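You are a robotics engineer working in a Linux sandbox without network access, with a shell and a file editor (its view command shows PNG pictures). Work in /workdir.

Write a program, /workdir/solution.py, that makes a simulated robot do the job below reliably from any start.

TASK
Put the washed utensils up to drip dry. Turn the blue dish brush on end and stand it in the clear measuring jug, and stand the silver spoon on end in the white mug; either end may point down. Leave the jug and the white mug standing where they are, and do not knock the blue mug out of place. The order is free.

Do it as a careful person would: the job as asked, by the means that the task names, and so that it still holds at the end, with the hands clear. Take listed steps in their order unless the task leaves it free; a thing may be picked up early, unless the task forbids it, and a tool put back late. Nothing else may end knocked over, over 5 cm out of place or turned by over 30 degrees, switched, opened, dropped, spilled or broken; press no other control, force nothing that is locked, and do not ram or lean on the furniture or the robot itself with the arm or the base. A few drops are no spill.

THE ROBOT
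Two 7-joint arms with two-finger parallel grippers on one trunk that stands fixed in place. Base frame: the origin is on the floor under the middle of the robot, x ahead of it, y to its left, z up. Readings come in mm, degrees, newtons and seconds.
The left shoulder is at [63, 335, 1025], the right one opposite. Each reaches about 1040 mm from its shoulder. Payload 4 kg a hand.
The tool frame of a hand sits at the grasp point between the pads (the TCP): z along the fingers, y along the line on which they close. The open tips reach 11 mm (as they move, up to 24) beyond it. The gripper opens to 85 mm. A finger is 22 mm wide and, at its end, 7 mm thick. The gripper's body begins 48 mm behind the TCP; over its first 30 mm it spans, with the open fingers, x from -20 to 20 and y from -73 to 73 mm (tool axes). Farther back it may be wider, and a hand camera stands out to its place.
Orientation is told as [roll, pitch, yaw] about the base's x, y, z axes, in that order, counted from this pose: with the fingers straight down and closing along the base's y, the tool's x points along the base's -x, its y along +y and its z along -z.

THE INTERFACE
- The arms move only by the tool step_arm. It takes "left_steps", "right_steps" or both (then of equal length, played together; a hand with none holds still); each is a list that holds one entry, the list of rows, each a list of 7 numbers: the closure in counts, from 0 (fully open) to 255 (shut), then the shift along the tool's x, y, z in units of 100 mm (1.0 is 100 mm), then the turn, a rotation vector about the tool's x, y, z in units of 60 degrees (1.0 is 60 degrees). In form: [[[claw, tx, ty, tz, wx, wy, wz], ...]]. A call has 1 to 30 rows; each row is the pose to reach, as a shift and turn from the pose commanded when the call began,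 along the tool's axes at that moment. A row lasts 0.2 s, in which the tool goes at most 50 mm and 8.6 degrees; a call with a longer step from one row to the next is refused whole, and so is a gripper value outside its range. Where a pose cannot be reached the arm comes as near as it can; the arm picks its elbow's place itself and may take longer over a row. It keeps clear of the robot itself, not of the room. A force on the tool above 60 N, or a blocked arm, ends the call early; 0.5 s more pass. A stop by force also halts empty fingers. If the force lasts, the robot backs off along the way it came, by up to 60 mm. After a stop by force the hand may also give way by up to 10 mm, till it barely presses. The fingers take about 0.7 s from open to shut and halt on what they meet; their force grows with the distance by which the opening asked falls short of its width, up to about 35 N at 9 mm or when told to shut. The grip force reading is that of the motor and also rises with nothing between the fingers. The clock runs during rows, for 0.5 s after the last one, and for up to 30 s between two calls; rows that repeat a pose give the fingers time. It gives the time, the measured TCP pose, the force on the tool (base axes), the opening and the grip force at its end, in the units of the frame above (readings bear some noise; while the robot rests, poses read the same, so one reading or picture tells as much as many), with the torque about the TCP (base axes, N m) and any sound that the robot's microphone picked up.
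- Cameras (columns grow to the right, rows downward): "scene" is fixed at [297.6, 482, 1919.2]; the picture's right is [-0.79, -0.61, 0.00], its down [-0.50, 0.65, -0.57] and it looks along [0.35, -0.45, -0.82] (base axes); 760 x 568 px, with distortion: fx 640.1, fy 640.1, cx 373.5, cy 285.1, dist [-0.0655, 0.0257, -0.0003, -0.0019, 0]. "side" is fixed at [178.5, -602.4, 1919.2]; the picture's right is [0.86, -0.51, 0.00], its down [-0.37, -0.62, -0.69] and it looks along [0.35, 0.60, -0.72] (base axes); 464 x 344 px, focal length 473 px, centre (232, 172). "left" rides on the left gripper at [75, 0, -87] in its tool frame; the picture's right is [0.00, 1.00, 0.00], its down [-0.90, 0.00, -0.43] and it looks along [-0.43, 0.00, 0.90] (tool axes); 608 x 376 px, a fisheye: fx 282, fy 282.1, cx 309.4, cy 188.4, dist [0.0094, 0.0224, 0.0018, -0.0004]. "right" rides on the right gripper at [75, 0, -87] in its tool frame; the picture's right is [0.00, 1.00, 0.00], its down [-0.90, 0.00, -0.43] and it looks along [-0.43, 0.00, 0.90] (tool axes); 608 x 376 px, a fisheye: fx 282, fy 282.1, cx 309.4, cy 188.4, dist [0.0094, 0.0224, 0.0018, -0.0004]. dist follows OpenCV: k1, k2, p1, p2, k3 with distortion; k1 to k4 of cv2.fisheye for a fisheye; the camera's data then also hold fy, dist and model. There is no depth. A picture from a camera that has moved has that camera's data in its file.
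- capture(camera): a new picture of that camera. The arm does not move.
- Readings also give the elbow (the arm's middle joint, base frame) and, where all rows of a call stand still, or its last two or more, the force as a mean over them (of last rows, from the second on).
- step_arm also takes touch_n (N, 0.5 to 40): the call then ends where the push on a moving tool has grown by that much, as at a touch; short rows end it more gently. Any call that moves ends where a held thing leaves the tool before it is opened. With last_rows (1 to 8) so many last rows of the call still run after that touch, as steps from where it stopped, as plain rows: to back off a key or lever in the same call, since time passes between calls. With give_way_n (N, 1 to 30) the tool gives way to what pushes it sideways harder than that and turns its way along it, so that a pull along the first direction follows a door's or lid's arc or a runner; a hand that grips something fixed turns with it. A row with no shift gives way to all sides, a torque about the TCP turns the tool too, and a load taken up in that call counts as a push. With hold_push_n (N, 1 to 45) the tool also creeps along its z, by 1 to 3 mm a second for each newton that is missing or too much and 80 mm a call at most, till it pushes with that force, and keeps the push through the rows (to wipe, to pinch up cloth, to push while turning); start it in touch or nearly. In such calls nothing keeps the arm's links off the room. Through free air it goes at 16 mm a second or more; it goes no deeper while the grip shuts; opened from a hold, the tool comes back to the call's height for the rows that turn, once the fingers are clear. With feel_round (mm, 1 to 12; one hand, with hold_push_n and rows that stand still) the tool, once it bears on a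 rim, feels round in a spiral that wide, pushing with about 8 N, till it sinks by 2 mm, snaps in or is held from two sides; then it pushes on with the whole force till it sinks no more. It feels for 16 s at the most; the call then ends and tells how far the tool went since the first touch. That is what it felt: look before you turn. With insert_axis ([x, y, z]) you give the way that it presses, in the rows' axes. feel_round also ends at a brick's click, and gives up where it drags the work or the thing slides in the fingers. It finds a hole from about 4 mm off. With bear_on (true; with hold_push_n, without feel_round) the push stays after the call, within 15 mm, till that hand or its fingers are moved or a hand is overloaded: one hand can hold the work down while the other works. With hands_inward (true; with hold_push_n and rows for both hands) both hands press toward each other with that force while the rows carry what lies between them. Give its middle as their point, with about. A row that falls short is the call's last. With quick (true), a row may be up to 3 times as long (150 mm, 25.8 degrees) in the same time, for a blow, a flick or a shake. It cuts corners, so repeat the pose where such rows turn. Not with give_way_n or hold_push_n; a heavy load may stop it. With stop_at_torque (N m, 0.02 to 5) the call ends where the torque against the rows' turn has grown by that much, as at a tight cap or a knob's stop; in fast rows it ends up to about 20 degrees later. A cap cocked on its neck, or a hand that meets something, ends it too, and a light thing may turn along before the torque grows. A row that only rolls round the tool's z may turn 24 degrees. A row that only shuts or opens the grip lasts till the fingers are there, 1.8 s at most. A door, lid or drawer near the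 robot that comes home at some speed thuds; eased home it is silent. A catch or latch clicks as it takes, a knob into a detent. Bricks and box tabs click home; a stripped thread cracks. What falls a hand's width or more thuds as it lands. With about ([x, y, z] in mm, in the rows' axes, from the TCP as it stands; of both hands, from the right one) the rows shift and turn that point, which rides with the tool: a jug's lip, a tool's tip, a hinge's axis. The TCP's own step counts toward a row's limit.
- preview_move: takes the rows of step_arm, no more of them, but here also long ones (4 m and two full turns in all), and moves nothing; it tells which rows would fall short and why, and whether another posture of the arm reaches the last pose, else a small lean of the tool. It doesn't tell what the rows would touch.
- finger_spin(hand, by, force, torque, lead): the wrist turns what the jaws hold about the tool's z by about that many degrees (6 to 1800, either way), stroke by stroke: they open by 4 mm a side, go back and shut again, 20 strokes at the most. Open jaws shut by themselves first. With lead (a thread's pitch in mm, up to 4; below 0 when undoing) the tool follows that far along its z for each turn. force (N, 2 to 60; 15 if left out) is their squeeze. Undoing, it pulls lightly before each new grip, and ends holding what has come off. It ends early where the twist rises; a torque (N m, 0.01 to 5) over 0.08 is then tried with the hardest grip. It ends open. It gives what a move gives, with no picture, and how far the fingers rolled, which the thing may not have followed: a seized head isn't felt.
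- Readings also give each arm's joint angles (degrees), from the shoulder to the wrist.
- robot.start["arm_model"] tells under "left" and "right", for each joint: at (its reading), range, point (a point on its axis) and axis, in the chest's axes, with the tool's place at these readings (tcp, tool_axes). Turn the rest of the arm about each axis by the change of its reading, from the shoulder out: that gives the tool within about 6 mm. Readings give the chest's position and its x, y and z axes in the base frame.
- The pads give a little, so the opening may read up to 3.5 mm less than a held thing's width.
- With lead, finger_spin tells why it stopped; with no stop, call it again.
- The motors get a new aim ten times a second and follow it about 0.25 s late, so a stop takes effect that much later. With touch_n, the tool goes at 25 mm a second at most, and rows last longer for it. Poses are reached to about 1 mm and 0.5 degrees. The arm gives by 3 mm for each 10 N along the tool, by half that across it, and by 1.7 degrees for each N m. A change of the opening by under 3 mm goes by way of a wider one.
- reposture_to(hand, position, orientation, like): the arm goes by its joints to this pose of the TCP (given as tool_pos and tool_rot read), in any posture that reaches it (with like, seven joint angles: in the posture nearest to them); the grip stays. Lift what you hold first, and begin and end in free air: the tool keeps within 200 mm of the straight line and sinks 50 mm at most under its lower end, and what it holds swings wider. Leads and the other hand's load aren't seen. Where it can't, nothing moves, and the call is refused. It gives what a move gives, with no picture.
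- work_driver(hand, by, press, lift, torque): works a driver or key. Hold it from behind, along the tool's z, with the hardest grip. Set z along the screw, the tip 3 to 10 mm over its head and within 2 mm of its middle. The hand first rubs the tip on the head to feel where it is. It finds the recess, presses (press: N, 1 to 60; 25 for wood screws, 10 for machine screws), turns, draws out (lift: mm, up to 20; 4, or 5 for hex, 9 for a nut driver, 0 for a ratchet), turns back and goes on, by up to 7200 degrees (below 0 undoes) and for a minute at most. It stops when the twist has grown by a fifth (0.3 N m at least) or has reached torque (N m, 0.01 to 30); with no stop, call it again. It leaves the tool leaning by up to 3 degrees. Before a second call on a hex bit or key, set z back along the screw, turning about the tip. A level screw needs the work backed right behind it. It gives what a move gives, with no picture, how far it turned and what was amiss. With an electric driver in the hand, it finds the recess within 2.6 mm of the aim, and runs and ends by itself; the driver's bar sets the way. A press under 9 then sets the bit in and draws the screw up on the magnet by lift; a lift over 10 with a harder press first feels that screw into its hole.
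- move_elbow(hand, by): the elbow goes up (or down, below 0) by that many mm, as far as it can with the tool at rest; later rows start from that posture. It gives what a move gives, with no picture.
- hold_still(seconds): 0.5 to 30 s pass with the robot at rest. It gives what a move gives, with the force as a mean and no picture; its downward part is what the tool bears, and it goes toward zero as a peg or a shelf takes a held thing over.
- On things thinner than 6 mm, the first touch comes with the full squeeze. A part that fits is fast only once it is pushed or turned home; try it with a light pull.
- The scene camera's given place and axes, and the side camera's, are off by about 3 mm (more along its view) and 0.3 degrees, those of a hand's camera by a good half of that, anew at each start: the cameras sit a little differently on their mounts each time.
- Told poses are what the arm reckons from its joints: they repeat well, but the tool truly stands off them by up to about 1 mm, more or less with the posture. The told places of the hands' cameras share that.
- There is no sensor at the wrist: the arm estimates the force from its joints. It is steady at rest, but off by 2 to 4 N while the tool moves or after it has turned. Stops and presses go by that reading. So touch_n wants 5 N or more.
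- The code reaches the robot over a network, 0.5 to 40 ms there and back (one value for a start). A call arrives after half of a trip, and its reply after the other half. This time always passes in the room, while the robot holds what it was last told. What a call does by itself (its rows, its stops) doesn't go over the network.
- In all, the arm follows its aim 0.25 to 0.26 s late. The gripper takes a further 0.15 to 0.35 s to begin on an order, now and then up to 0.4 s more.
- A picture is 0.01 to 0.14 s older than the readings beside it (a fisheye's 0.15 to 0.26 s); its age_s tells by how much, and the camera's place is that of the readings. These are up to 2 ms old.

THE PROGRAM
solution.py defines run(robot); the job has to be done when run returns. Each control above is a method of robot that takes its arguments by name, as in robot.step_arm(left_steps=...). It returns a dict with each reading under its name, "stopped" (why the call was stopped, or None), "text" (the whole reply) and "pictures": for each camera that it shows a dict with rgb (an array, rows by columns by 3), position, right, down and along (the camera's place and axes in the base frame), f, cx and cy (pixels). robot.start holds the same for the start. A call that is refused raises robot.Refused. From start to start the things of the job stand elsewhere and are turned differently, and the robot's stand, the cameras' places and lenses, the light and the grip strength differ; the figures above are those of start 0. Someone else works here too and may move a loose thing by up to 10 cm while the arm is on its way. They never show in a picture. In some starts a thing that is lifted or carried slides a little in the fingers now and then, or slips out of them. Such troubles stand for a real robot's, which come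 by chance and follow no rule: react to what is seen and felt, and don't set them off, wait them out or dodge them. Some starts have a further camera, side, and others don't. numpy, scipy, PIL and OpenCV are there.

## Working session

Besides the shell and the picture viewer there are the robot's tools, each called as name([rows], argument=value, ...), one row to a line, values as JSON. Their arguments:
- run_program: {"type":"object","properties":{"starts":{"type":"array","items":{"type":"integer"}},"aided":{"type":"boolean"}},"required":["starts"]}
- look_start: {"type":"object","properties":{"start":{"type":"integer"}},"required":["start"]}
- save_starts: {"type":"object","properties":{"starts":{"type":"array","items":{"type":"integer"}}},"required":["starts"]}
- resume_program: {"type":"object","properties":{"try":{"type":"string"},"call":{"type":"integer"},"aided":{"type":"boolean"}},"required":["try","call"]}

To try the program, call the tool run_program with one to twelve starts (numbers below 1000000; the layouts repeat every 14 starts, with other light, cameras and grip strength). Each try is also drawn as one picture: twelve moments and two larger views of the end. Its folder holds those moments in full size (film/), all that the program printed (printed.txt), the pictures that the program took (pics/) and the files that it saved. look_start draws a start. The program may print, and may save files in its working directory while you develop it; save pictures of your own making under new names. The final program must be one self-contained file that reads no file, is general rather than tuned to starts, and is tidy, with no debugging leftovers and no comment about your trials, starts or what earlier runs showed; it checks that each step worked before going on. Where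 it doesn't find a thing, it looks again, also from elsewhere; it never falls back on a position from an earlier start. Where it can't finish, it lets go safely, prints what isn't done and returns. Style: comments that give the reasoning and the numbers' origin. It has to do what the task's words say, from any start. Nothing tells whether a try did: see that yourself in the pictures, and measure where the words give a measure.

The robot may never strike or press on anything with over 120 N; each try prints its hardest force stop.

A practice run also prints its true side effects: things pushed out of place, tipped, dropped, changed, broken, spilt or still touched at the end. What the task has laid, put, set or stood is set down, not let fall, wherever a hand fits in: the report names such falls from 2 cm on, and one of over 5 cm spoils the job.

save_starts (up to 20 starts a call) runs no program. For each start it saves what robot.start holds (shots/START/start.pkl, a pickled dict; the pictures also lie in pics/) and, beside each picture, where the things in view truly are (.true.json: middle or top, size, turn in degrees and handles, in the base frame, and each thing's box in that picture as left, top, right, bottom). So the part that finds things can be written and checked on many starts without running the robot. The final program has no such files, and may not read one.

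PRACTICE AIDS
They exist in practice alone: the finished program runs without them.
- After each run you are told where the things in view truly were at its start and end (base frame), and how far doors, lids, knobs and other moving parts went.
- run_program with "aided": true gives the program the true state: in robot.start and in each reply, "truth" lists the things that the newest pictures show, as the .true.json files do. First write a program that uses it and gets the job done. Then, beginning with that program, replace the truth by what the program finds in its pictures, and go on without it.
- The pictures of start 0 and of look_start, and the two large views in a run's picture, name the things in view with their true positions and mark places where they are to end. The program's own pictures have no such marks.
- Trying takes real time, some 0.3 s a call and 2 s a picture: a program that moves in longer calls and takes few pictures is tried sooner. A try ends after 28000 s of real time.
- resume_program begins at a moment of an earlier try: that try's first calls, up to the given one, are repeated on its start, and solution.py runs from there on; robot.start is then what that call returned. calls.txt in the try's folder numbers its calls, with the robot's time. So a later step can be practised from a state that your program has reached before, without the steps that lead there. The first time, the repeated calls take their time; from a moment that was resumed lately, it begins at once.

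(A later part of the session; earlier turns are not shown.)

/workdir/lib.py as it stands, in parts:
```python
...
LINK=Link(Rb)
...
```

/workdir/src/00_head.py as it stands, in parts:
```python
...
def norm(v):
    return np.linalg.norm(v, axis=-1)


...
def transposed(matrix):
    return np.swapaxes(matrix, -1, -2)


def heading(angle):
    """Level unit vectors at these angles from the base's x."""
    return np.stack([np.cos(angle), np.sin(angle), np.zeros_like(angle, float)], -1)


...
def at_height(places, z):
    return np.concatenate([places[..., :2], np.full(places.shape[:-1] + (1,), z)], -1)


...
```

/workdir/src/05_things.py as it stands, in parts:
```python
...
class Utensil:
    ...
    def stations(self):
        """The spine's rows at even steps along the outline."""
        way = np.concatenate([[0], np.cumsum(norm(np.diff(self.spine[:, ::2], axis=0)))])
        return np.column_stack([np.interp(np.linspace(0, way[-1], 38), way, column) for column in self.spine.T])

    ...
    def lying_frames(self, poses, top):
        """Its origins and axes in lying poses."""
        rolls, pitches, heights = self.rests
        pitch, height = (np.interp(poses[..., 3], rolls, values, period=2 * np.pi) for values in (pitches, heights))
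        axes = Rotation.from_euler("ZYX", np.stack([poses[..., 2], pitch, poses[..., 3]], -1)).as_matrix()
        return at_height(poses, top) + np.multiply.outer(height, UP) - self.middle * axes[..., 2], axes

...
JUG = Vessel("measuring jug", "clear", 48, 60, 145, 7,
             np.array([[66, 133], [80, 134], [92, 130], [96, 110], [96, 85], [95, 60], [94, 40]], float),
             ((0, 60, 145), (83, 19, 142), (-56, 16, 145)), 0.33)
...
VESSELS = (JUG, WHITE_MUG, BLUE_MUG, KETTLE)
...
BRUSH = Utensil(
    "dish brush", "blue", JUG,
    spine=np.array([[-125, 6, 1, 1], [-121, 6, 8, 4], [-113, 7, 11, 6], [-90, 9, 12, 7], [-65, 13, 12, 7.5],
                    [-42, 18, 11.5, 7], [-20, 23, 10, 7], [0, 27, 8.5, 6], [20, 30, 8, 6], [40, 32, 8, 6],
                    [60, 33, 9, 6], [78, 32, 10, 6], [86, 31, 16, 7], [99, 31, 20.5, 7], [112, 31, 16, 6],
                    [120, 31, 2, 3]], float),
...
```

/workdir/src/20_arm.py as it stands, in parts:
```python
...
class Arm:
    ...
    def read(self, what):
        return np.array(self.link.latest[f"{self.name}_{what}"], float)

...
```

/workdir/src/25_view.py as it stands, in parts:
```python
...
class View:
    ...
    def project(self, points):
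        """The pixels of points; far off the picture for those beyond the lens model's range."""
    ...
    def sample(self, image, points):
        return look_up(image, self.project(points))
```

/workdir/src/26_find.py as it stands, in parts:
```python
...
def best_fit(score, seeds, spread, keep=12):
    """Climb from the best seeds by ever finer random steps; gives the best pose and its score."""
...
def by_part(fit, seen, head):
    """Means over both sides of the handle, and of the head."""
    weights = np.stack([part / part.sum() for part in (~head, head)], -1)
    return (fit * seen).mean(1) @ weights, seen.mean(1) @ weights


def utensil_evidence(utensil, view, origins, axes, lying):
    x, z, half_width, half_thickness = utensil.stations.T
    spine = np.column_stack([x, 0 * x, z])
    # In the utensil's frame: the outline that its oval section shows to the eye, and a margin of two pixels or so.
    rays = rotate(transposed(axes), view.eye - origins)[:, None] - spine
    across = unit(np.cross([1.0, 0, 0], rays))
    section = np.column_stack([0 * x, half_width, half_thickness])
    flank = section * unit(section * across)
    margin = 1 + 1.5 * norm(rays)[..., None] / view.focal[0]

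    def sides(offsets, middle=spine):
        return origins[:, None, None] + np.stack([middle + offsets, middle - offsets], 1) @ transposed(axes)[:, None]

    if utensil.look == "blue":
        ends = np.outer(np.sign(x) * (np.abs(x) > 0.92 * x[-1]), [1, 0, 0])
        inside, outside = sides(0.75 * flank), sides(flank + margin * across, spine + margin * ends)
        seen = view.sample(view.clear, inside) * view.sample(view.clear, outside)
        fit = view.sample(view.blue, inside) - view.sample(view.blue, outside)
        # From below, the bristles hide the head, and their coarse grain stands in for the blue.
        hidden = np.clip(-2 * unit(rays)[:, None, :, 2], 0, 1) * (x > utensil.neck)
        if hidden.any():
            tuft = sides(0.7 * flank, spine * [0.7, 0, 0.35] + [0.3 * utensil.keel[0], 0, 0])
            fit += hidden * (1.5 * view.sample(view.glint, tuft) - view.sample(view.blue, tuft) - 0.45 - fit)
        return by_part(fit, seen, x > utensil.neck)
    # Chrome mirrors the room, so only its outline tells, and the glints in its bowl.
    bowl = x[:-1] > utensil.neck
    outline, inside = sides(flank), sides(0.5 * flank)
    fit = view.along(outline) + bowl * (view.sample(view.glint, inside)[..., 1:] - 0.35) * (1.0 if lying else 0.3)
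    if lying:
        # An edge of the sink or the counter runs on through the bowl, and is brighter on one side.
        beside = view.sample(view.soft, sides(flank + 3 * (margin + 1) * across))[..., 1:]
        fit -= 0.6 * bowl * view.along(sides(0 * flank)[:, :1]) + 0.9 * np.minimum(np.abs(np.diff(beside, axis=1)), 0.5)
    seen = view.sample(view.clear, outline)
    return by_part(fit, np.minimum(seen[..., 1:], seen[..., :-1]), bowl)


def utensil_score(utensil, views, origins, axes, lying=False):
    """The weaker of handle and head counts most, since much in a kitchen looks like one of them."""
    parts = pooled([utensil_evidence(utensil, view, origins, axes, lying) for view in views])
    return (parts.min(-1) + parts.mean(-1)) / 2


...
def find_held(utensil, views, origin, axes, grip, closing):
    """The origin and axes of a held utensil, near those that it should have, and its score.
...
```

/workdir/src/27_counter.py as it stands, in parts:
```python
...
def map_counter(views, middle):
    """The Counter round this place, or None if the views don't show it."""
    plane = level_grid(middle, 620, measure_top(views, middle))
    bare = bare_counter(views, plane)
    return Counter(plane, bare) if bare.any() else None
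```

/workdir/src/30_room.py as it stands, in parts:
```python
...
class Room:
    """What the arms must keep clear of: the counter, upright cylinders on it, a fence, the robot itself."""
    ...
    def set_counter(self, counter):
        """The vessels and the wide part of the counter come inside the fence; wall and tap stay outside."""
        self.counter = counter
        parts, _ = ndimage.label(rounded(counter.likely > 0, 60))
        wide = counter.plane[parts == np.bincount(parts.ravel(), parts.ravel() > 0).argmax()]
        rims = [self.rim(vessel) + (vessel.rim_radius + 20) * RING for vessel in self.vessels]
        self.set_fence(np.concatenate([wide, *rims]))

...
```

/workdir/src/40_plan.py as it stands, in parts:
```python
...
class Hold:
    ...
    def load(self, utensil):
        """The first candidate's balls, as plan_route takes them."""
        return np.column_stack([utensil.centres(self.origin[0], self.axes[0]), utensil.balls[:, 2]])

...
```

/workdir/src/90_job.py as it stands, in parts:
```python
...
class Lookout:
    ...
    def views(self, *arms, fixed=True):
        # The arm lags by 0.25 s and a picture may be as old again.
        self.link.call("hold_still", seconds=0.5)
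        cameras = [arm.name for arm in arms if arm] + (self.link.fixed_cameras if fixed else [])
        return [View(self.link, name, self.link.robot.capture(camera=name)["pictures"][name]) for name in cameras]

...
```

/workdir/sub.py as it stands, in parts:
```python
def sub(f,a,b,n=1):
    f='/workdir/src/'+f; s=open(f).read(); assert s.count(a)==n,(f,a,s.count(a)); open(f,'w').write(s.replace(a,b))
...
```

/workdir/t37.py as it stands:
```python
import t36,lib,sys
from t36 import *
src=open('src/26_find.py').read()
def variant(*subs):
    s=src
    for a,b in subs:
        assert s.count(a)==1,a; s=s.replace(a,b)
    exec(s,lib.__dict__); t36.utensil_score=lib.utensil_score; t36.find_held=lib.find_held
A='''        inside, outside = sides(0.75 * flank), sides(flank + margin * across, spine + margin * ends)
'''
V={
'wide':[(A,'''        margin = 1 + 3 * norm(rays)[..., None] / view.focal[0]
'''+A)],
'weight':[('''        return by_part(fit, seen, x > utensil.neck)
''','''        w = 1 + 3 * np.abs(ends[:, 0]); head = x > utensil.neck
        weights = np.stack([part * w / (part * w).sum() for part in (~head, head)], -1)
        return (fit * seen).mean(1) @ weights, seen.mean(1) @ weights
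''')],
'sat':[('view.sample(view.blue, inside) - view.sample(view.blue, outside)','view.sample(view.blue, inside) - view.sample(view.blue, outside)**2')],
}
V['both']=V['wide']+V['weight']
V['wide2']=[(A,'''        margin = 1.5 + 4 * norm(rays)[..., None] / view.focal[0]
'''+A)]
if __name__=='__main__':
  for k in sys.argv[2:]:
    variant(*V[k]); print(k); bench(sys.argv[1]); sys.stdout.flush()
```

```bash
cd /workdir && cat > t38.py <<'E'
from t37 import *
import t36
variant(*V['wide'])
out=[]
for name,i,a,b,t in take:
    Vw=views(a)+views(b); c=np.array(t['centre']); yaw=np.radians(t['yaw'])
    seeds=np.array([c[0],c[1],yaw,0])+np.random.default_rng(1).normal(size=(1500,4))*[10,10,.04,0]
    p,sc=best_fit(lambda P:lib.utensil_score(BRUSH,Vw,*BRUSH.lying_frames(P,910.),lying=True),seeds,(3,3,.03,0))
    o,R=BRUSH.lying_frames(p,910.); e=(o+R[:,2]*19.5-c)@heading(yaw)
    if abs(e)>7.5:
        print(name,i,round(e),t['handles'],t['centre']); row=[]
        for v in Vw:
            im=np.ascontiguousarray(v.rgb[...,::-1]); im=(im*(0.5+0.5*v.clear[...,None])).astype(np.uint8)
            for pose,col in ((p,(0,0,255)),(np.array([c[0],c[1],yaw,0]),(0,255,0))):
                o,R=BRUSH.lying_frames(pose,910.); x,z,hw,ht=BRUSH.stations.T
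                for sg in (1,-1): cv2.polylines(im,[(v.project(o+np.column_stack([x,sg*hw,z])@R.T)*8).round().astype(np.int32)],False,col,1,shift=3)
            row.append(im[:376,:608])
        out.append(np.hstack(row))
cv2.imwrite('v/t38.png',np.vstack(out[:4]))
E
python3 t38.py
```

```text
020_start46 27 -17 [[661.0, 15.0, 923.0]] [630.0, -42.0, 930.0]
022_start53 10 -11 [[682.0, 41.0, 923.0]] [683.0, -24.0, 930.0]
025_start76 10 -8 [[642.0, -51.0, 923.0]] [675.0, -107.0, 930.0]
042_start247 14 -10 [[579.0, 490.0, 923.0]] [580.0, 425.0, 930.0]
042_start247 18 -10 [[577.0, 492.0, 923.0]] [578.0, 427.0, 930.0]
042_start247 22 -9 [[637.0, 462.0, 923.0]] [642.0, 398.0, 930.0]
```

View /workdir/v/t38.png

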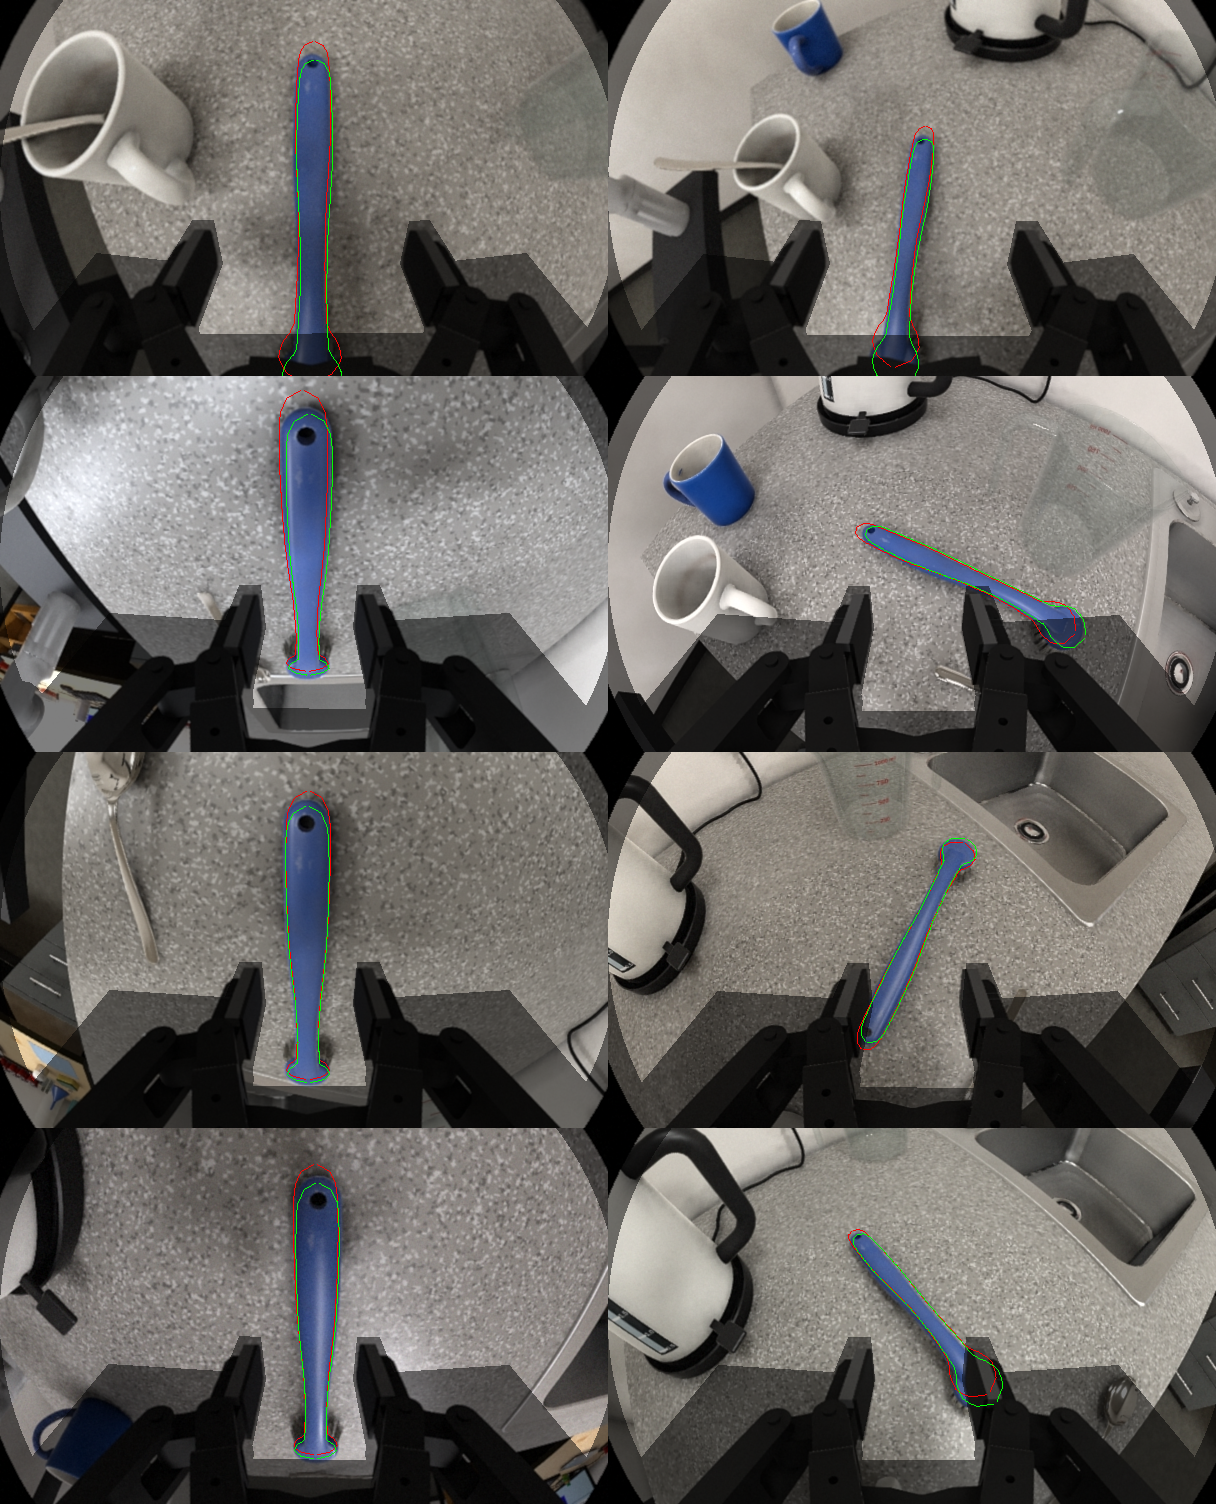

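```bash
cd /workdir && cat >> t37.py <<'E'
E
python3 - <<'E'
s=open('/workdir/t37.py').read()
s=s.replace("if __name__=='__main__':",'''R="""        return by_part(fit, seen, x > utensil.neck)
"""
def tip(w,a,b): return [(R,f"""        tips = origins[:, None] + (spine[0] + np.outer([{a}, {b}], [1, 0, 0])) @ transposed(axes)
        shows = view.sample(view.clear, tips).prod(-1)
        fit -= {w} * (shows * (1 + np.diff(view.sample(view.blue, tips))[:, 0]))[:, None, None]
"""+R)]
V['tipA']=tip(.15,2,-7); V['tipB']=tip(.15,2,-7)+V['wide']; V['tipC']=tip(.25,2,-6)+V['wide']; V['tipD']=tip(.15,1,-5)+V['wide']; V['tipE']=tip(.25,3,-7)+V['wide']
V['tipF']=tip(.25,2,-7)
if __name__=='__main__':''')
open('/workdir/t37.py','w').write(s)
E
export OMP_NUM_THREADS=1; (python3 t37.py th tipA tipB tipC > v/a.txt &  python3 t37.py th tipD tipE tipF > v/b.txt; wait); cat v/a.txt v/b.txt
```

```text
tipA
take along mean -2.2 sd 3.5 [-17. -13. -13. -12.   3.   3.   3.   4.] across sd 0.9 max 3.4 score [0.4  0.53 0.6 ]
held along mean -2.9 sd 5.3 [-36. -11. -10.  -4.   0.   0.   2.   3.] tip mean 5.5 [15. 15. 26. 29.] score [0.41 0.58 0.76] nominal [-10.  -9.  -9.   7.   8.   9.]
tipB
take along mean -2.2 sd 2.0 [-11.  -7.  -5.  -5.   1.   2.   2.   2.] across sd 0.9 max 3.2 score [0.41 0.67 0.75]
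held along mean -1.1 sd 2.0 [-5. -4. -3. -3.  1.  2.  2.  9.] tip mean 6.1 [19. 20. 31. 36.] score [0.51 0.64 0.81] nominal [-10.  -9.  -9.   7.   8.   9.]
tipC
take along mean -2.1 sd 1.8 [-7. -5. -5. -5.  1.  2.  2.  2.] across sd 0.9 max 3.1 score [0.38 0.66 0.75]
held along mean -2.0 sd 6.7 [-45.  -5.  -4.  -3.   1.   2.   7.   9.] tip mean 6.1 [19. 20. 32. 36.] score [0.51 0.64 0.81] nominal [-10.  -9.  -9.   7.   8.   9.]
tipD
take along mean -2.2 sd 2.5 [-17.  -8.  -7.  -6.   1.   1.   1.   2.] across sd 0.9 max 3.1 score [0.42 0.66 0.75]
held along mean -1.1 sd 2.8 [-8. -4. -3. -3.  1.  1. 10. 11.] tip mean 5.9 [19. 19. 34. 36.] score [0.5  0.64 0.81] nominal [-10.  -9.  -9.   7.   8.   9.]
tipE
take along mean -2.3 sd 1.9 [-7. -6. -5. -5.  1.  2.  2.  2.] across sd 0.9 max 3.2 score [0.38 0.66 0.76]
held along mean -0.7 sd 2.8 [-4. -3. -3. -3.  1.  2. 10. 12.] tip mean 6.3 [19. 20. 35. 36.] score [0.52 0.64 0.81] nominal [-10.  -9.  -9.   7.   8.   9.]
tipF
take along mean -2.1 sd 3.0 [-13. -13. -12.  -9.   2.   3.   3.   4.] across sd 1.0 max 3.4 score [0.37 0.53 0.6 ]
held along mean -2.8 sd 5.3 [-36. -10. -10.  -4.   0.   0.   2.   3.] tip mean 5.6 [15. 15. 26. 29.] score [0.41 0.58 0.76] nominal [-10.  -9.  -9.   7.   8.   9.]
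```

```bash
cd /workdir && cat > t39.py <<'E'
from t37 import *
V['base']=[]; V['tipG']=tip(.2,2,-7)+V['wide']
res={}
for k in sys.argv[1:]:
    variant(*V[k]); E=[]
    for name,i,a,init,t in held:
        Vw=views(a); c=np.array(t['centre']); h=np.array(t['handles'][0]); row=[norm(Vw[1].eye-c)]
        for W in (Vw[:2],Vw):
            o,A,sc=lib.find_held(BRUSH,W,*init); c2,h2=o+A[:,2]*19.5,o+A@[-65,0,12.5]
            row+=[(c2-c)@A[:,0],norm(((c2+(c2-h2)*100/65)-(c+(c-h)*100/65))[:2]),sc]
        E.append(row)
    E=np.array(E); print(k,'2 views: along %.1f+-%.1f tip %.1f'%(E[:,1].mean(),E[:,1].std(),E[:,2].mean()),' all: along %.1f+-%.1f tip %.1f'%(E[:,4].mean(),E[:,4].std(),E[:,5].mean()))
    for hh,e in zip(held,E):
        if max(abs(e[1]),abs(e[4]))>7 or max(e[2],e[5])>12: print('  ',hh[0],hh[1],len(hh[2]['pics']),e.round(2)[[3,6]],e.round()[[0,1,2,4,5]])
E
export OMP_NUM_THREADS=1; (python3 t39.py base > v/a.txt &  python3 t39.py tipG > v/b.txt; wait); cat v/a.txt v/b.txt
```

```text
base 2 views: along -2.7+-5.3 tip 5.9  all: along -2.2+-2.7 tip 4.0
   020_start42 52 4 [0.41 0.55] [309. -11.  12.  -5.   4.]
   020_start42 56 4 [0.48 0.53] [334. -36.  13.  -2.   4.]
   020_start47 14 4 [0.47 0.71] [591.  -1.  29.  -7.   4.]
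   021_start51 8 4 [0.59 0.53] [1153.    2.   26.   -7.    4.]
   022_start56 30 4 [0.62 0.53] [346.   3.  15.  -4.   3.]
   023_start68 8 4 [0.76 0.67] [263.  -7.   6.  -7.   6.]
   024_start70 11 4 [0.74 0.62] [248.  -3.   6.   8.   5.]
   024_start79 9 4 [0.64 0.52] [1163.   -3.   15.   -3.    6.]
   025_start79 9 4 [0.67 0.53] [1161.   -2.   14.    4.    4.]
tipG 2 views: along -1.1+-2.0 tip 6.1  all: along -1.6+-3.0 tip 3.5
   020_start47 14 4 [0.53 0.73] [591.   0.  31.  -6.   4.]
   021_start51 8 4 [0.64 0.52] [1153.    9.   36.   -5.    4.]
   022_start56 30 4 [0.64 0.55] [346.  -3.  12.  -2.   4.]
   024_start79 9 4 [0.66 0.57] [ 1.163e+03 -2.000e+00  1.900e+01  9.000e+00  1.000e+00]
   025_start79 9 4 [0.68 0.57] [ 1.161e+03 -1.000e+00  2.000e+01  9.000e+00  2.000e+00]
   042_start247 23 4 [0.69 0.7 ] [1165.   -3.   12.   -5.    7.]
```

```bash
cd /workdir && python3 - <<'E'
from sub import *
sub('26_find.py','''    # In the utensil's frame: the outline that its oval section shows to the eye, and a margin of two pixels or so.
''','''    # In the utensil's frame: the outline that its oval section shows to the eye, and the size of a pixel there.
''')
sub('26_find.py','''    margin = 1 + 1.5 * norm(rays)[..., None] / view.focal[0]
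''','''    pixel = norm(rays)[..., None] / view.focal[0]
''')
sub('26_find.py','''        ends = np.outer(np.sign(x) * (np.abs(x) > 0.92 * x[-1]), [1, 0, 0])
''','''        margin = 1 + 3 * pixel      # a soft lens lets the colour bleed this far
        ends = np.outer(np.sign(x) * (np.abs(x) > 0.92 * x[-1]), [1, 0, 0])
''')
sub('26_find.py','''        return by_part(fit, seen, x > utensil.neck)
''','''        # The handle tapers too gently to tell how far along it lies, so the blue must stop where the handle ends.
        tip = origins[:, None] + (spine[0] + [[2, 0, 0], [-7, 0, 0]]) @ transposed(axes)
        within, beyond = view.sample(view.blue, tip).T
        fit -= 0.2 * (view.sample(view.clear, tip).prod(1) * (1 - within + beyond))[:, None, None]
        return by_part(fit, seen, x > utensil.neck)
''')
sub('26_find.py','''sides(flank + 3 * (margin + 1) * across)''','''sides(flank + (6 + 4.5 * pixel) * across)''')
E
cat > t40.py <<'E'
# true and false scores of the brush, old against new evidence
import lib,types
from lib import *
old=dict(lib.__dict__); exec(open('src_041/26_find.py').read(),old); new=lib.__dict__
part=int(sys.argv[1]); fs=[f for f in sorted(glob.glob('runs/0[2-4]*_start*/data.pkl'))][part::2]
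out=[]
for f in fs:
    L=pickle.load(open(f,'rb')); name=f.split('/')[1]
    sv=[]
    for s in L:
        if s['tag']!='survey': break
        sv+=views(s)
    room=Room(LINK); room.top=910.
    T={t.name:t for t in VESSELS}
    first=[s for s in L if s['tag']=='locate_vessel']
    if not first: continue
    room.vessels={T[k]:v for k,v in first[0]['vessels'].items()}
    try: room.set_counter(map_counter(sv,at_height(np.mean([v for v in room.vessels.values()],0),910.)))
    except Exception as e: print(name,e); continue
    def lying(tag,V,t,exp):
        row=[]
        for ns in (old,new):
            p,sc=ns['find_lying'](BRUSH,V,room,exp,np.inf); o,R=BRUSH.lying_frames(p,910.); row+=[sc,norm(o+R[:,2]*19.5-t['centre'])]
        out.append((name,tag,t['centre'][2],*row))
    lying('survey',sv,L[len(sv)-1]['truth']['dish brush'] if len(sv)<=len(L) else L[0]['truth']['dish brush'],None)
    nl=0
    for i,s in enumerate(L):
        t=s['truth'].get('dish brush'); room.vessels={T[k]:v for k,v in s['vessels'].items()} or room.vessels
        if s['tag']=='locate' and (t['centre'][2]>1000 and nl<9 or t['centre'][2]<960 and (nl==0 or t['centre'][2]!=930)):
            nl=9 if t['centre'][2]>1000 else 1; lying('locate',views(s),t,None)
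        if s['tag']=='stands' and L[i-1]['tag']=='stands' and L[i-2]['tag']!='stands':
            V=views(L[i-1])+views(s)
            if JUG in room.vessels and norm(V[0].eye[:2]+V[0].axes[2,:2]*300-room.vessels[JUG][:2])<150:
                out.append((name,'stands',t['centre'][2],old['standing_score'](BRUSH,V,910.,room.vessels[JUG]),0,new['standing_score'](BRUSH,V,910.,room.vessels[JUG]),0))
    pickle.dump(out,open('v/t40_%d.pkl'%part,'wb'))
E
export OMP_NUM_THREADS=1; (timeout 570 python3 t40.py 0 > v/a.txt 2>&1 &  timeout 570 python3 t40.py 1 > v/b.txt 2>&1; wait); cat v/a.txt v/b.txt
cat > t41.py <<'E'
import pickle,numpy as np
O=pickle.load(open('v/t40_0.pkl','rb'))+pickle.load(open('v/t40_1.pkl','rb'))
for tag,cond,lab in (('survey',lambda z:z<960,'lying'),('locate',lambda z:z==930,'lying'),('locate',lambda z:z<960 and z!=930,'rolled'),('locate',lambda z:z>1000,'absent'),('stands',lambda z:z>1000,'standing'),('stands',lambda z:z<1000,'not')):
    R=[o for o in O if o[1]==tag and cond(o[2])]
    if not R: continue
    A=np.array([o[3:] for o in R]); print(tag,lab,len(R),'old',np.percentile(A[:,0],[0,10,50,90,100]).round(2),np.sort(A[:,1])[-3:].round(),'new',np.percentile(A[:,2],[0,10,50,90,100]).round(2),np.sort(A[:,3])[-3:].round())
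E
python3 t41.py
```

```text
survey lying 19 old [0.55 0.74 0.84 0.87 0.91] [5. 6. 7.] new [0.8  0.83 0.89 0.91 0.93] [5. 6. 7.]
locate lying 18 old [0.51 0.57 0.7  0.78 0.79] [5. 5. 6.] new [0.61 0.65 0.77 0.84 0.86] [4. 6. 6.]
locate rolled 20 old [0.47 0.53 0.56 0.69 0.71] [11. 13. 19.] new [0.43 0.51 0.54 0.66 0.73] [4. 8. 8.]
locate absent 16 old [0.08 0.13 0.17 0.19 0.22] [573. 614. 633.] new [-0.06 -0.01  0.07  0.14  0.19] [609. 650. 704.]
stands standing 6 old [0.76 0.77 0.81 0.86 0.88] [0. 0. 0.] new [0.78 0.8  0.86 0.9  0.91] [0. 0. 0.]
```

```bash
cd /workdir && cat > t42.py <<'E'
import lib
from lib import *
old=dict(lib.__dict__); exec(open('src_041/26_find.py').read(),old); new=lib.__dict__
out=[]
for f in sorted(glob.glob('runs/0[2-4]*_start*/data.pkl'))[int(sys.argv[1])::2]:
    L=pickle.load(open(f,'rb')); seen=set()
    for i,s in enumerate(L):
        t=s['truth'].get('dish brush'); j=s['vessels'].get('measuring jug')
        if j is None or t is None: continue
        z=t['centre'][2]; st=bool(1000<z<1060 and norm(j[:2]-t['centre'][:2])<70)
        if (s['tag']=='stands' and L[i-1]['tag']=='stands' and L[i-2]['tag']!='stands') or (s['tag']=='locate_vessel' and not st):
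            if st in seen: continue
            V=views(s)+(views(L[i-1]) if s['tag']=='stands' else [])
            v=V[0]; px=v.project(at_height(j,1055.)[None])[0]
            if norm(px-v.centre)>40: continue
            seen.add(st); out.append((st,*(ns['standing_score'](BRUSH,V,910.,j) for ns in (old,new))))
A=np.array(out)
for st in (1,0): B=A[A[:,0]==st]; print(st,len(B),'old',np.percentile(B[:,1],[0,10,50,100]).round(2),'new',np.percentile(B[:,2],[0,10,50,100]).round(2))
E
export OMP_NUM_THREADS=1; (timeout 570 python3 t42.py 0 > v/a.txt 2>&1 &  timeout 570 python3 t42.py 1 > v/b.txt 2>&1; wait); cat v/a.txt v/b.txt; sh mk.sh final; python3 lint.py
```

```text
1 20 old [0.51 0.55 0.75 0.93] new [0.5  0.54 0.8  0.95]
0 22 old [0.  0.  0.  0.1] new [0.   0.   0.   0.11]
1 18 old [0.52 0.72 0.83 0.91] new [0.5  0.77 0.86 0.93]
0 21 old [0.   0.   0.   0.09] new [0.  0.  0.  0.1]
1863 solution.py
1864 lines; max 120
```

```bash
cd /workdir && cp solution.py sol_043.py && rm -rf src_043 && cp -r src src_043 && diff sol_041.py solution.py
```

```text
590c590
<     # In the utensil's frame: the outline that its oval section shows to the eye, and a margin of two pixels or so.
---
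>     # In the utensil's frame: the outline that its oval section shows to the eye, and the size of a pixel there.
595c595
<     margin = 1 + 1.5 * norm(rays)[..., None] / view.focal[0]
---
>     pixel = norm(rays)[..., None] / view.focal[0]
600a601
>         margin = 1 + 3 * pixel      # a soft lens lets the colour bleed this far
609a611,614
>         # The handle tapers too gently to tell how far along it lies, so the blue must stop where the handle ends.
>         tip = origins[:, None] + (spine[0] + [[2, 0, 0], [-7, 0, 0]]) @ transposed(axes)
>         within, beyond = view.sample(view.blue, tip).T
>         fit -= 0.2 * (view.sample(view.clear, tip).prod(1) * (1 - within + beyond))[:, None, None]
617c622
<         beside = view.sample(view.soft, sides(flank + 3 * (margin + 1) * across))[..., 1:]
---
>         beside = view.sample(view.soft, sides(flank + (6 + 4.5 * pixel) * across))[..., 1:]
```

run_program(starts=[248,249,250,251,252,253,254,255,256,257,258,261])

```text
start 248: the program ran to its end; ended at 328 s after 137 calls; force stops 0; side effects: none; picture: runs/043_start248/film.png
truly, at the start (base frame, mm): dish brush middle [612.0, -20.0, 930.0], turned -90.0 degrees; measuring jug middle [957.0, -76.0, 982.0], turned 148.0 degrees; spoon middle [519.0, -42.0, 919.0], turned 113.0 degrees; mug middle [541.0, 220.0, 957.0], turned 18.0 degrees; mug middle [535.0, 389.0, 957.0], turned -167.0 degrees
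truly, at the end (base frame, mm): dish brush middle [1007.0, -78.0, 1034.0], turned -175.0 degrees; measuring jug middle [957.0, -76.0, 982.0], turned 148.0 degrees; spoon middle [551.0, 215.0, 993.0], turned 179.0 degrees; mug middle [541.0, 220.0, 957.0], turned 18.0 degrees; mug middle [535.0, 389.0, 957.0], turned -167.0 degrees
truly, parts that move: kettle lid turns from 0 (shut) to 82 (open) degrees: -0 at the start, -0 to -0 on the way, -0 at the end; kettle switch turns from 0 (shut) to 14 (open) degrees: 0 at the start, 0 to 0 on the way, 0 at the end; tap spout turns from 0 (shut) to 60 (open) degrees: 0 at the start, 0 to 0 on the way, 0 at the end; top sink unit drawer slides from 0 (shut) to 475 (open) mm: 0 at the start, 0 to 0 on the way, 0 at the end; second sink unit drawer slides from 0 (shut) to 475 (open) mm: 0 at the start, 0 to 0 on the way, 0 at the end; tap lever turns from 0 (shut) to 40 (open) degrees: -0 at the start, -0 to -0 on the way, -0 at the end
Done: the dish brush stands in the measuring jug.
Done: the spoon stands in the white mug.

start 249: the program ran to its end; ended at 350 s after 159 calls; force stops 0; side effects: none; picture: runs/043_start249/film.png
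truly, at the start (base frame, mm): dish brush middle [680.0, -28.0, 930.0], turned -90.0 degrees; measuring jug middle [793.0, -76.0, 982.0], turned 96.0 degrees; spoon middle [609.0, -129.0, 919.0], turned -83.0 degrees; mug middle [537.0, 153.0, 957.0], turned -72.0 degrees; mug middle [614.0, 313.0, 957.0], turned 130.0 degrees
truly, at the end (base frame, mm): dish brush middle [832.0, -98.0, 1034.0], turned 171.0 degrees; measuring jug middle [794.0, -76.0, 982.0], turned 96.0 degrees; spoon middle [531.0, 196.0, 993.0], turned -94.0 degrees; mug middle [537.0, 153.0, 957.0], turned -71.0 degrees; mug middle [614.0, 313.0, 957.0], turned 130.0 degrees
truly, parts that move: kettle lid turns from 0 (shut) to 82 (open) degrees: -0 at the start, -0 to -0 on the way, -0 at the end; kettle switch turns from 0 (shut) to 14 (open) degrees: 0 at the start, 0 to 0 on the way, 0 at the end; tap spout turns from 0 (shut) to 60 (open) degrees: 0 at the start, 0 to 0 on the way, 0 at the end; top sink unit drawer slides from 0 (shut) to 475 (open) mm: 0 at the start, 0 to 0 on the way, 0 at the end; second sink unit drawer slides from 0 (shut) to 475 (open) mm: 0 at the start, 0 to 0 on the way, 0 at the end
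Setback: the spoon slipped out of the fingers
Done: the dish brush stands in the measuring jug.
Done: the spoon stands in the white mug.

start 250: the program ran to its end; ended at 304 s after 132 calls; force stops 0; side effects: none; picture: runs/043_start250/film.png
truly, at the start (base frame, mm): dish brush middle [686.0, -133.0, 931.0], turned 112.0 degrees; measuring jug middle [891.0, -164.0, 982.0], turned -17.0 degrees; spoon middle [535.0, -92.0, 919.0], turned -108.0 degrees; mug middle [543.0, 110.0, 957.0], turned -60.0 degrees; mug middle [618.0, 315.0, 957.0], turned 150.0 degrees
truly, at the end (base frame, mm): dish brush middle [916.0, -173.0, 1036.0], turned 166.0 degrees; measuring jug middle [891.0, -163.0, 982.0], turned -17.0 degrees; spoon middle [558.0, 138.0, 993.0], turned -153.0 degrees; mug middle [543.0, 110.0, 957.0], turned -60.0 degrees; mug middle [618.0, 315.0, 957.0], turned 150.0 degrees
truly, parts that move: kettle lid turns from 0 (shut) to 82 (open) degrees: -0 at the start, -0 to -0 on the way, -0 at the end; kettle switch turns from 0 (shut) to 14 (open) degrees: 0 at the start, 0 to 0 on the way, 0 at the end; tap spout turns from 0 (shut) to 60 (open) degrees: 0 at the start, 0 to 0 on the way, 0 at the end; top sink unit drawer slides from 0 (shut) to 475 (open) mm: 0 at the start, 0 to 0 on the way, 0 at the end; tap lever turns from 0 (shut) to 40 (open) degrees: -0 at the start, -0 to -0 on the way, -0 at the end; second sink unit drawer slides from 0 (shut) to 475 (open) mm: 0 at the start, 0 to 0 on the way, 0 at the end
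Done: the dish brush stands in the measuring jug.
Done: the spoon stands in the white mug.

start 251: the program ran to its end; ended at 469 s after 198 calls; force stops 0; side effects: none; picture: runs/043_start251/film.png
truly, at the start (base frame, mm): dish brush middle [680.0, 22.0, 930.0], turned -90.0 degrees; measuring jug middle [932.0, -105.0, 982.0], turned -154.0 degrees; spoon middle [544.0, -34.0, 919.0], turned 69.0 degrees; mug middle [581.0, 186.0, 957.0], turned -175.0 degrees; mug middle [627.0, 393.0, 957.0], turned -70.0 degrees
truly, at the end (base frame, mm): dish brush middle [923.0, -70.0, 1025.0], turned -43.0 degrees; measuring jug middle [932.0, -105.0, 982.0], turned -154.0 degrees; spoon middle [635.0, 187.0, 1000.0], turned 179.0 degrees; mug middle [581.0, 186.0, 957.0], turned -175.0 degrees; mug middle [627.0, 393.0, 957.0], turned -70.0 degrees
truly, parts that move: kettle lid turns from 0 (shut) to 82 (open) degrees: -0 at the start, -0 to -0 on the way, -0 at the end; kettle switch turns from 0 (shut) to 14 (open) degrees: 0 at the start, 0 to 0 on the way, 0 at the end; tap spout turns from 0 (shut) to 60 (open) degrees: 0 at the start, 0 to 0 on the way, 0 at the end; tap lever turns from 0 (shut) to 40 (open) degrees: -0 at the start, -0 to -0 on the way, -0 at the end; top sink unit drawer slides from 0 (shut) to 475 (open) mm: 0 at the start, 0 to 0 on the way, 0 at the end; second sink unit drawer slides from 0 (shut) to 475 (open) mm: 0 at the start, 0 to 0 on the way, 0 at the end
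Setback: there is no clear way on with the dish brush
Setback: the dish brush slipped out of the fingers
Done: the dish brush stands in the measuring jug.
Done: the spoon stands in the white mug.

start 252: the program ran to its end; ended at 364 s after 158 calls; force stops 0; side effects: none; picture: runs/043_start252/film.png
truly, at the start (base frame, mm): dish brush middle [774.0, -145.0, 930.0], turned -151.0 degrees; measuring jug middle [835.0, 17.0, 982.0], turned 180.0 degrees; spoon middle [516.0, -35.0, 919.0], turned -66.0 degrees; mug middle [590.0, 177.0, 957.0], turned -60.0 degrees; mug middle [614.0, 316.0, 957.0], turned -18.0 degrees
truly, at the end (base frame, mm): dish brush middle [893.0, 15.0, 1031.0], turned -171.0 degrees; measuring jug middle [836.0, 17.0, 982.0], turned 180.0 degrees; spoon middle [602.0, 210.0, 993.0], turned -141.0 degrees; mug middle [590.0, 177.0, 957.0], turned -60.0 degrees; mug middle [614.0, 316.0, 957.0], turned -18.0 degrees
truly, parts that move: kettle lid turns from 0 (shut) to 82 (open) degrees: -0 at the start, -0 to -0 on the way, -0 at the end; kettle switch turns from 0 (shut) to 14 (open) degrees: 0 at the start, 0 to 0 on the way, 0 at the end; top sink unit drawer slides from 0 (shut) to 475 (open) mm: 0 at the start, 0 to 0 on the way, 0 at the end; tap spout turns from 0 (shut) to 60 (open) degrees: 0 at the start, 0 to 0 on the way, 0 at the end; second sink unit drawer slides from 0 (shut) to 475 (open) mm: 0 at the start, 0 to 0 on the way, 0 at the end
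Done: the dish brush stands in the measuring jug.
Done: the spoon stands in the white mug.

start 253: the program ran to its end; ended at 292 s after 132 calls; force stops 0; side effects: none; picture: runs/043_start253/film.png
truly, at the start (base frame, mm): dish brush middle [639.0, -120.0, 930.0], turned -90.0 degrees; measuring jug middle [808.0, -64.0, 982.0], turned -28.0 degrees; spoon middle [544.0, -182.0, 919.0], turned 69.0 degrees; mug middle [523.0, 36.0, 957.0], turned -69.0 degrees; mug middle [595.0, 183.0, 957.0], turned 9.0 degrees
truly, at the end (base frame, mm): dish brush middle [832.0, -58.0, 1034.0], turned -173.0 degrees; measuring jug middle [808.0, -64.0, 982.0], turned -28.0 degrees; spoon middle [543.0, 50.0, 993.0], turned 171.0 degrees; mug middle [523.0, 36.0, 957.0], turned -69.0 degrees; mug middle [595.0, 183.0, 957.0], turned 9.0 degrees
truly, parts that move: kettle lid turns from 0 (shut) to 82 (open) degrees: -0 at the start, -0 to -0 on the way, -0 at the end; kettle switch turns from 0 (shut) to 14 (open) degrees: 0 at the start, 0 to 0 on the way, 0 at the end; top sink unit drawer slides from 0 (shut) to 475 (open) mm: 0 at the start, 0 to 0 on the way, 0 at the end; second sink unit drawer slides from 0 (shut) to 475 (open) mm: 0 at the start, 0 to 0 on the way, 0 at the end; tap spout turns from 0 (shut) to 60 (open) degrees: 0 at the start, 0 to 0 on the way, 0 at the end
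Done: the dish brush stands in the measuring jug.
Done: the spoon stands in the white mug.

start 254: the program ran to its end; ended at 354 s after 157 calls; force stops 0; side effects: none; picture: runs/043_start254/film.png
truly, at the start (base frame, mm): dish brush middle [648.0, 58.0, 930.0], turned -82.0 degrees; measuring jug middle [859.0, -160.0, 982.0], turned -104.0 degrees; spoon middle [538.0, -262.0, 919.0], turned 88.0 degrees; mug middle [522.0, 68.0, 957.0], turned 54.0 degrees; mug middle [533.0, 224.0, 957.0], turned -90.0 degrees
truly, at the end (base frame, mm): dish brush middle [900.0, -137.0, 1035.0], turned -166.0 degrees; measuring jug middle [860.0, -160.0, 982.0], turned -104.0 degrees; spoon middle [535.0, 42.0, 992.0], turned 151.0 degrees; mug middle [521.0, 68.0, 957.0], turned 54.0 degrees; mug middle [533.0, 224.0, 957.0], turned -90.0 degrees
truly, parts that move: kettle lid turns from 0 (shut) to 82 (open) degrees: -0 at the start, -0 to -0 on the way, -0 at the end; kettle switch turns from 0 (shut) to 14 (open) degrees: 0 at the start, 0 to 0 on the way, 0 at the end; tap spout turns from 0 (shut) to 60 (open) degrees: 0 at the start, 0 to 0 on the way, 0 at the end; top sink unit drawer slides from 0 (shut) to 475 (open) mm: 0 at the start, 0 to 0 on the way, 0 at the end; second sink unit drawer slides from 0 (shut) to 475 (open) mm: 0 at the start, 0 to 0 on the way, 0 at the end; third sink unit drawer slides from 0 (shut) to 475 (open) mm: 0 at the start, 0 to 0 on the way, 0 at the end
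Done: the dish brush stands in the measuring jug.
Done: the spoon stands in the white mug.

start 255: the program ran to its end; ended at 293 s after 130 calls; force stops 0; side effects: none; picture: runs/043_start255/film.png
truly, at the start (base frame, mm): dish brush middle [616.0, -120.0, 930.0], turned -90.0 degrees; measuring jug middle [946.0, -172.0, 982.0], turned -64.0 degrees; spoon middle [541.0, -235.0, 919.0], turned 88.0 degrees; mug middle [519.0, 133.0, 957.0], turned -102.0 degrees; mug middle [561.0, 300.0, 957.0], turned 10.0 degrees
truly, at the end (base frame, mm): dish brush middle [975.0, -144.0, 1034.0], turned -157.0 degrees; measuring jug middle [946.0, -172.0, 982.0], turned -64.0 degrees; spoon middle [561.0, 144.0, 1005.0], turned 170.0 degrees; mug middle [519.0, 133.0, 957.0], turned -102.0 degrees; mug middle [561.0, 300.0, 957.0], turned 10.0 degrees
truly, parts that move: kettle lid turns from 0 (shut) to 82 (open) degrees: -0 at the start, -0 to -0 on the way, -0 at the end; kettle switch turns from 0 (shut) to 14 (open) degrees: 0 at the start, 0 to 0 on the way, 0 at the end; tap spout turns from 0 (shut) to 60 (open) degrees: 0 at the start, 0 to 0 on the way, 0 at the end; top sink unit drawer slides from 0 (shut) to 475 (open) mm: 0 at the start, 0 to 0 on the way, 0 at the end; second sink unit drawer slides from 0 (shut) to 475 (open) mm: 0 at the start, 0 to 0 on the way, 0 at the end
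Done: the dish brush stands in the measuring jug.
Done: the spoon stands in the white mug.

start 256: the program ran to its end; ended at 413 s after 177 calls; force stops 0; side effects: none; picture: runs/043_start256/film.png
truly, at the start (base frame, mm): dish brush middle [662.0, -77.0, 930.0], turned -93.0 degrees; measuring jug middle [859.0, -78.0, 982.0], turned 160.0 degrees; spoon middle [548.0, -177.0, 919.0], turned 98.0 degrees; mug middle [552.0, 60.0, 957.0], turned -60.0 degrees; mug middle [612.0, 283.0, 957.0], turned -107.0 degrees
truly, at the end (base frame, mm): dish brush middle [893.0, -119.0, 1035.0], turned 115.0 degrees; measuring jug middle [859.0, -79.0, 982.0], turned 160.0 degrees; spoon middle [566.0, 63.0, 993.0], turned 151.0 degrees; mug middle [552.0, 60.0, 957.0], turned -60.0 degrees; mug middle [612.0, 283.0, 957.0], turned -107.0 degrees
truly, parts that move: kettle lid turns from 0 (shut) to 82 (open) degrees: -0 at the start, -0 to -0 on the way, -0 at the end; kettle switch turns from 0 (shut) to 14 (open) degrees: 0 at the start, 0 to 0 on the way, 0 at the end; top sink unit drawer slides from 0 (shut) to 475 (open) mm: 0 at the start, 0 to 0 on the way, 0 at the end; second sink unit drawer slides from 0 (shut) to 475 (open) mm: 0 at the start, 0 to 0 on the way, 0 at the end; third sink unit drawer slides from 0 (shut) to 475 (open) mm: 0 at the start, 0 to 0 on the way, 0 at the end; tap spout turns from 0 (shut) to 60 (open) degrees: 0 at the start, 0 to 0 on the way, 0 at the end
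Setback: the dish brush is no longer where it was
Done: the dish brush stands in the measuring jug.
Done: the spoon stands in the white mug.

start 257: the program ran to its end; ended at 289 s after 132 calls; force stops 0; side effects: none; picture: runs/043_start257/film.png
truly, at the start (base frame, mm): dish brush middle [646.0, -9.0, 930.0], turned 91.0 degrees; measuring jug middle [805.0, -11.0, 982.0], turned 75.0 degrees; spoon middle [539.0, -107.0, 919.0], turned 77.0 degrees; mug middle [520.0, 81.0, 957.0], turned 160.0 degrees; mug middle [562.0, 345.0, 957.0], turned 4.0 degrees
truly, at the end (base frame, mm): dish brush middle [837.0, -31.0, 1034.0], turned 175.0 degrees; measuring jug middle [805.0, -11.0, 982.0], turned 75.0 degrees; spoon middle [562.0, 65.0, 993.0], turned 152.0 degrees; mug middle [520.0, 81.0, 957.0], turned 160.0 degrees; mug middle [562.0, 345.0, 957.0], turned 4.0 degrees
truly, parts that move: kettle lid turns from 0 (shut) to 82 (open) degrees: -0 at the start, -0 to -0 on the way, -0 at the end; kettle switch turns from 0 (shut) to 14 (open) degrees: 0 at the start, 0 to 0 on the way, 0 at the end; top sink unit drawer slides from 0 (shut) to 475 (open) mm: 0 at the start, 0 to 0 on the way, 0 at the end; second sink unit drawer slides from 0 (shut) to 475 (open) mm: 0 at the start, 0 to 0 on the way, 0 at the end; tap spout turns from 0 (shut) to 60 (open) degrees: 0 at the start, 0 to 0 on the way, 0 at the end
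Done: the dish brush stands in the measuring jug.
Done: the spoon stands in the white mug.

start 258: the program ran to its end; ended at 347 s after 158 calls; force stops 0; side effects: none; picture: runs/043_start258/film.png
truly, at the start (base frame, mm): dish brush middle [680.0, -39.0, 930.0], turned -90.0 degrees; measuring jug middle [861.0, -175.0, 982.0], turned -106.0 degrees; spoon middle [528.0, -68.0, 919.0], turned 111.0 degrees; mug middle [546.0, 128.0, 957.0], turned 168.0 degrees; mug middle [581.0, 265.0, 957.0], turned -46.0 degrees
truly, at the end (base frame, mm): dish brush middle [898.0, -176.0, 1033.0], turned 160.0 degrees; measuring jug middle [861.0, -175.0, 982.0], turned -106.0 degrees; spoon middle [590.0, 126.0, 993.0], turned -171.0 degrees; mug middle [546.0, 128.0, 957.0], turned 168.0 degrees; mug middle [581.0, 265.0, 957.0], turned -46.0 degrees
truly, parts that move: kettle lid turns from 0 (shut) to 82 (open) degrees: -0 at the start, -0 to -0 on the way, -0 at the end; kettle switch turns from 0 (shut) to 14 (open) degrees: 0 at the start, 0 to 0 on the way, 0 at the end; tap spout turns from 0 (shut) to 60 (open) degrees: 0 at the start, 0 to 0 on the way, 0 at the end; top sink unit drawer slides from 0 (shut) to 475 (open) mm: 0 at the start, 0 to 0 on the way, 0 at the end; second sink unit drawer slides from 0 (shut) to 475 (open) mm: 0 at the start, 0 to 0 on the way, 0 at the end
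Setback: the fingers closed to 0 mm, which is not the spoon's handle
Done: the dish brush stands in the measuring jug.
Done: the spoon stands in the white mug.

start 261: the program ran to its end; ended at 412 s after 190 calls; force stops 0; side effects: none; picture: runs/043_start261/film.png
truly, at the start (base frame, mm): dish brush middle [567.0, 377.0, 930.0], turned 177.0 degrees; measuring jug middle [695.0, 723.0, 982.0], turned 171.0 degrees; spoon middle [635.0, 202.0, 919.0], turned 12.0 degrees; mug middle [456.0, 256.0, 957.0], turned 69.0 degrees; mug middle [308.0, 318.0, 957.0], turned 153.0 degrees; kettle lid middle [355.0, 591.0, 1125.0], turned to -0.0 degrees (shut 0.0, open 82.0); kettle switch middle [407.0, 493.0, 948.0], turned to 0.0 degrees (shut 0.0, open 14.0); kettle middle [383.0, 590.0, 1024.0], turned 0.0 degrees; kettle base middle [352.0, 590.0, 921.0], turned 0.0 degrees
truly, at the end (base frame, mm): dish brush middle [719.0, 751.0, 1038.0], turned -99.0 degrees; measuring jug middle [695.0, 723.0, 982.0], turned 171.0 degrees; spoon middle [468.0, 259.0, 993.0], turned -133.0 degrees; mug middle [456.0, 256.0, 957.0], turned 69.0 degrees; mug middle [308.0, 318.0, 957.0], turned 153.0 degrees; kettle lid middle [355.0, 591.0, 1125.0], turned to -0.0 degrees (shut 0.0, open 82.0); kettle middle [383.0, 590.0, 1024.0], turned 0.0 degrees; kettle switch middle [407.0, 493.0, 948.0], turned to 0.0 degrees (shut 0.0, open 14.0); kettle base middle [352.0, 590.0, 921.0], turned 0.0 degrees
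truly, parts that move: kettle lid turns from 0 (shut) to 82 (open) degrees: -0 at the start, -0 to -0 on the way, -0 at the end; kettle switch turns from 0 (shut) to 14 (open) degrees: 0 at the start, 0 to 0 on the way, 0 at the end; tap spout turns from 0 (shut) to 60 (open) degrees: 0 at the start, 0 to 0 on the way, 0 at the end; top sink unit drawer slides from 0 (shut) to 475 (open) mm: 0 at the start, 0 to 0 on the way, 0 at the end; second sink unit drawer slides from 0 (shut) to 475 (open) mm: 0 at the start, 0 to 0 on the way, 0 at the end
Setback: the dish brush slipped out of the fingers
Setback: the arm fell short
Setback: the spoon slipped out of the fingers
Done: the dish brush stands in the measuring jug.
Done: the spoon stands in the white mug.
```

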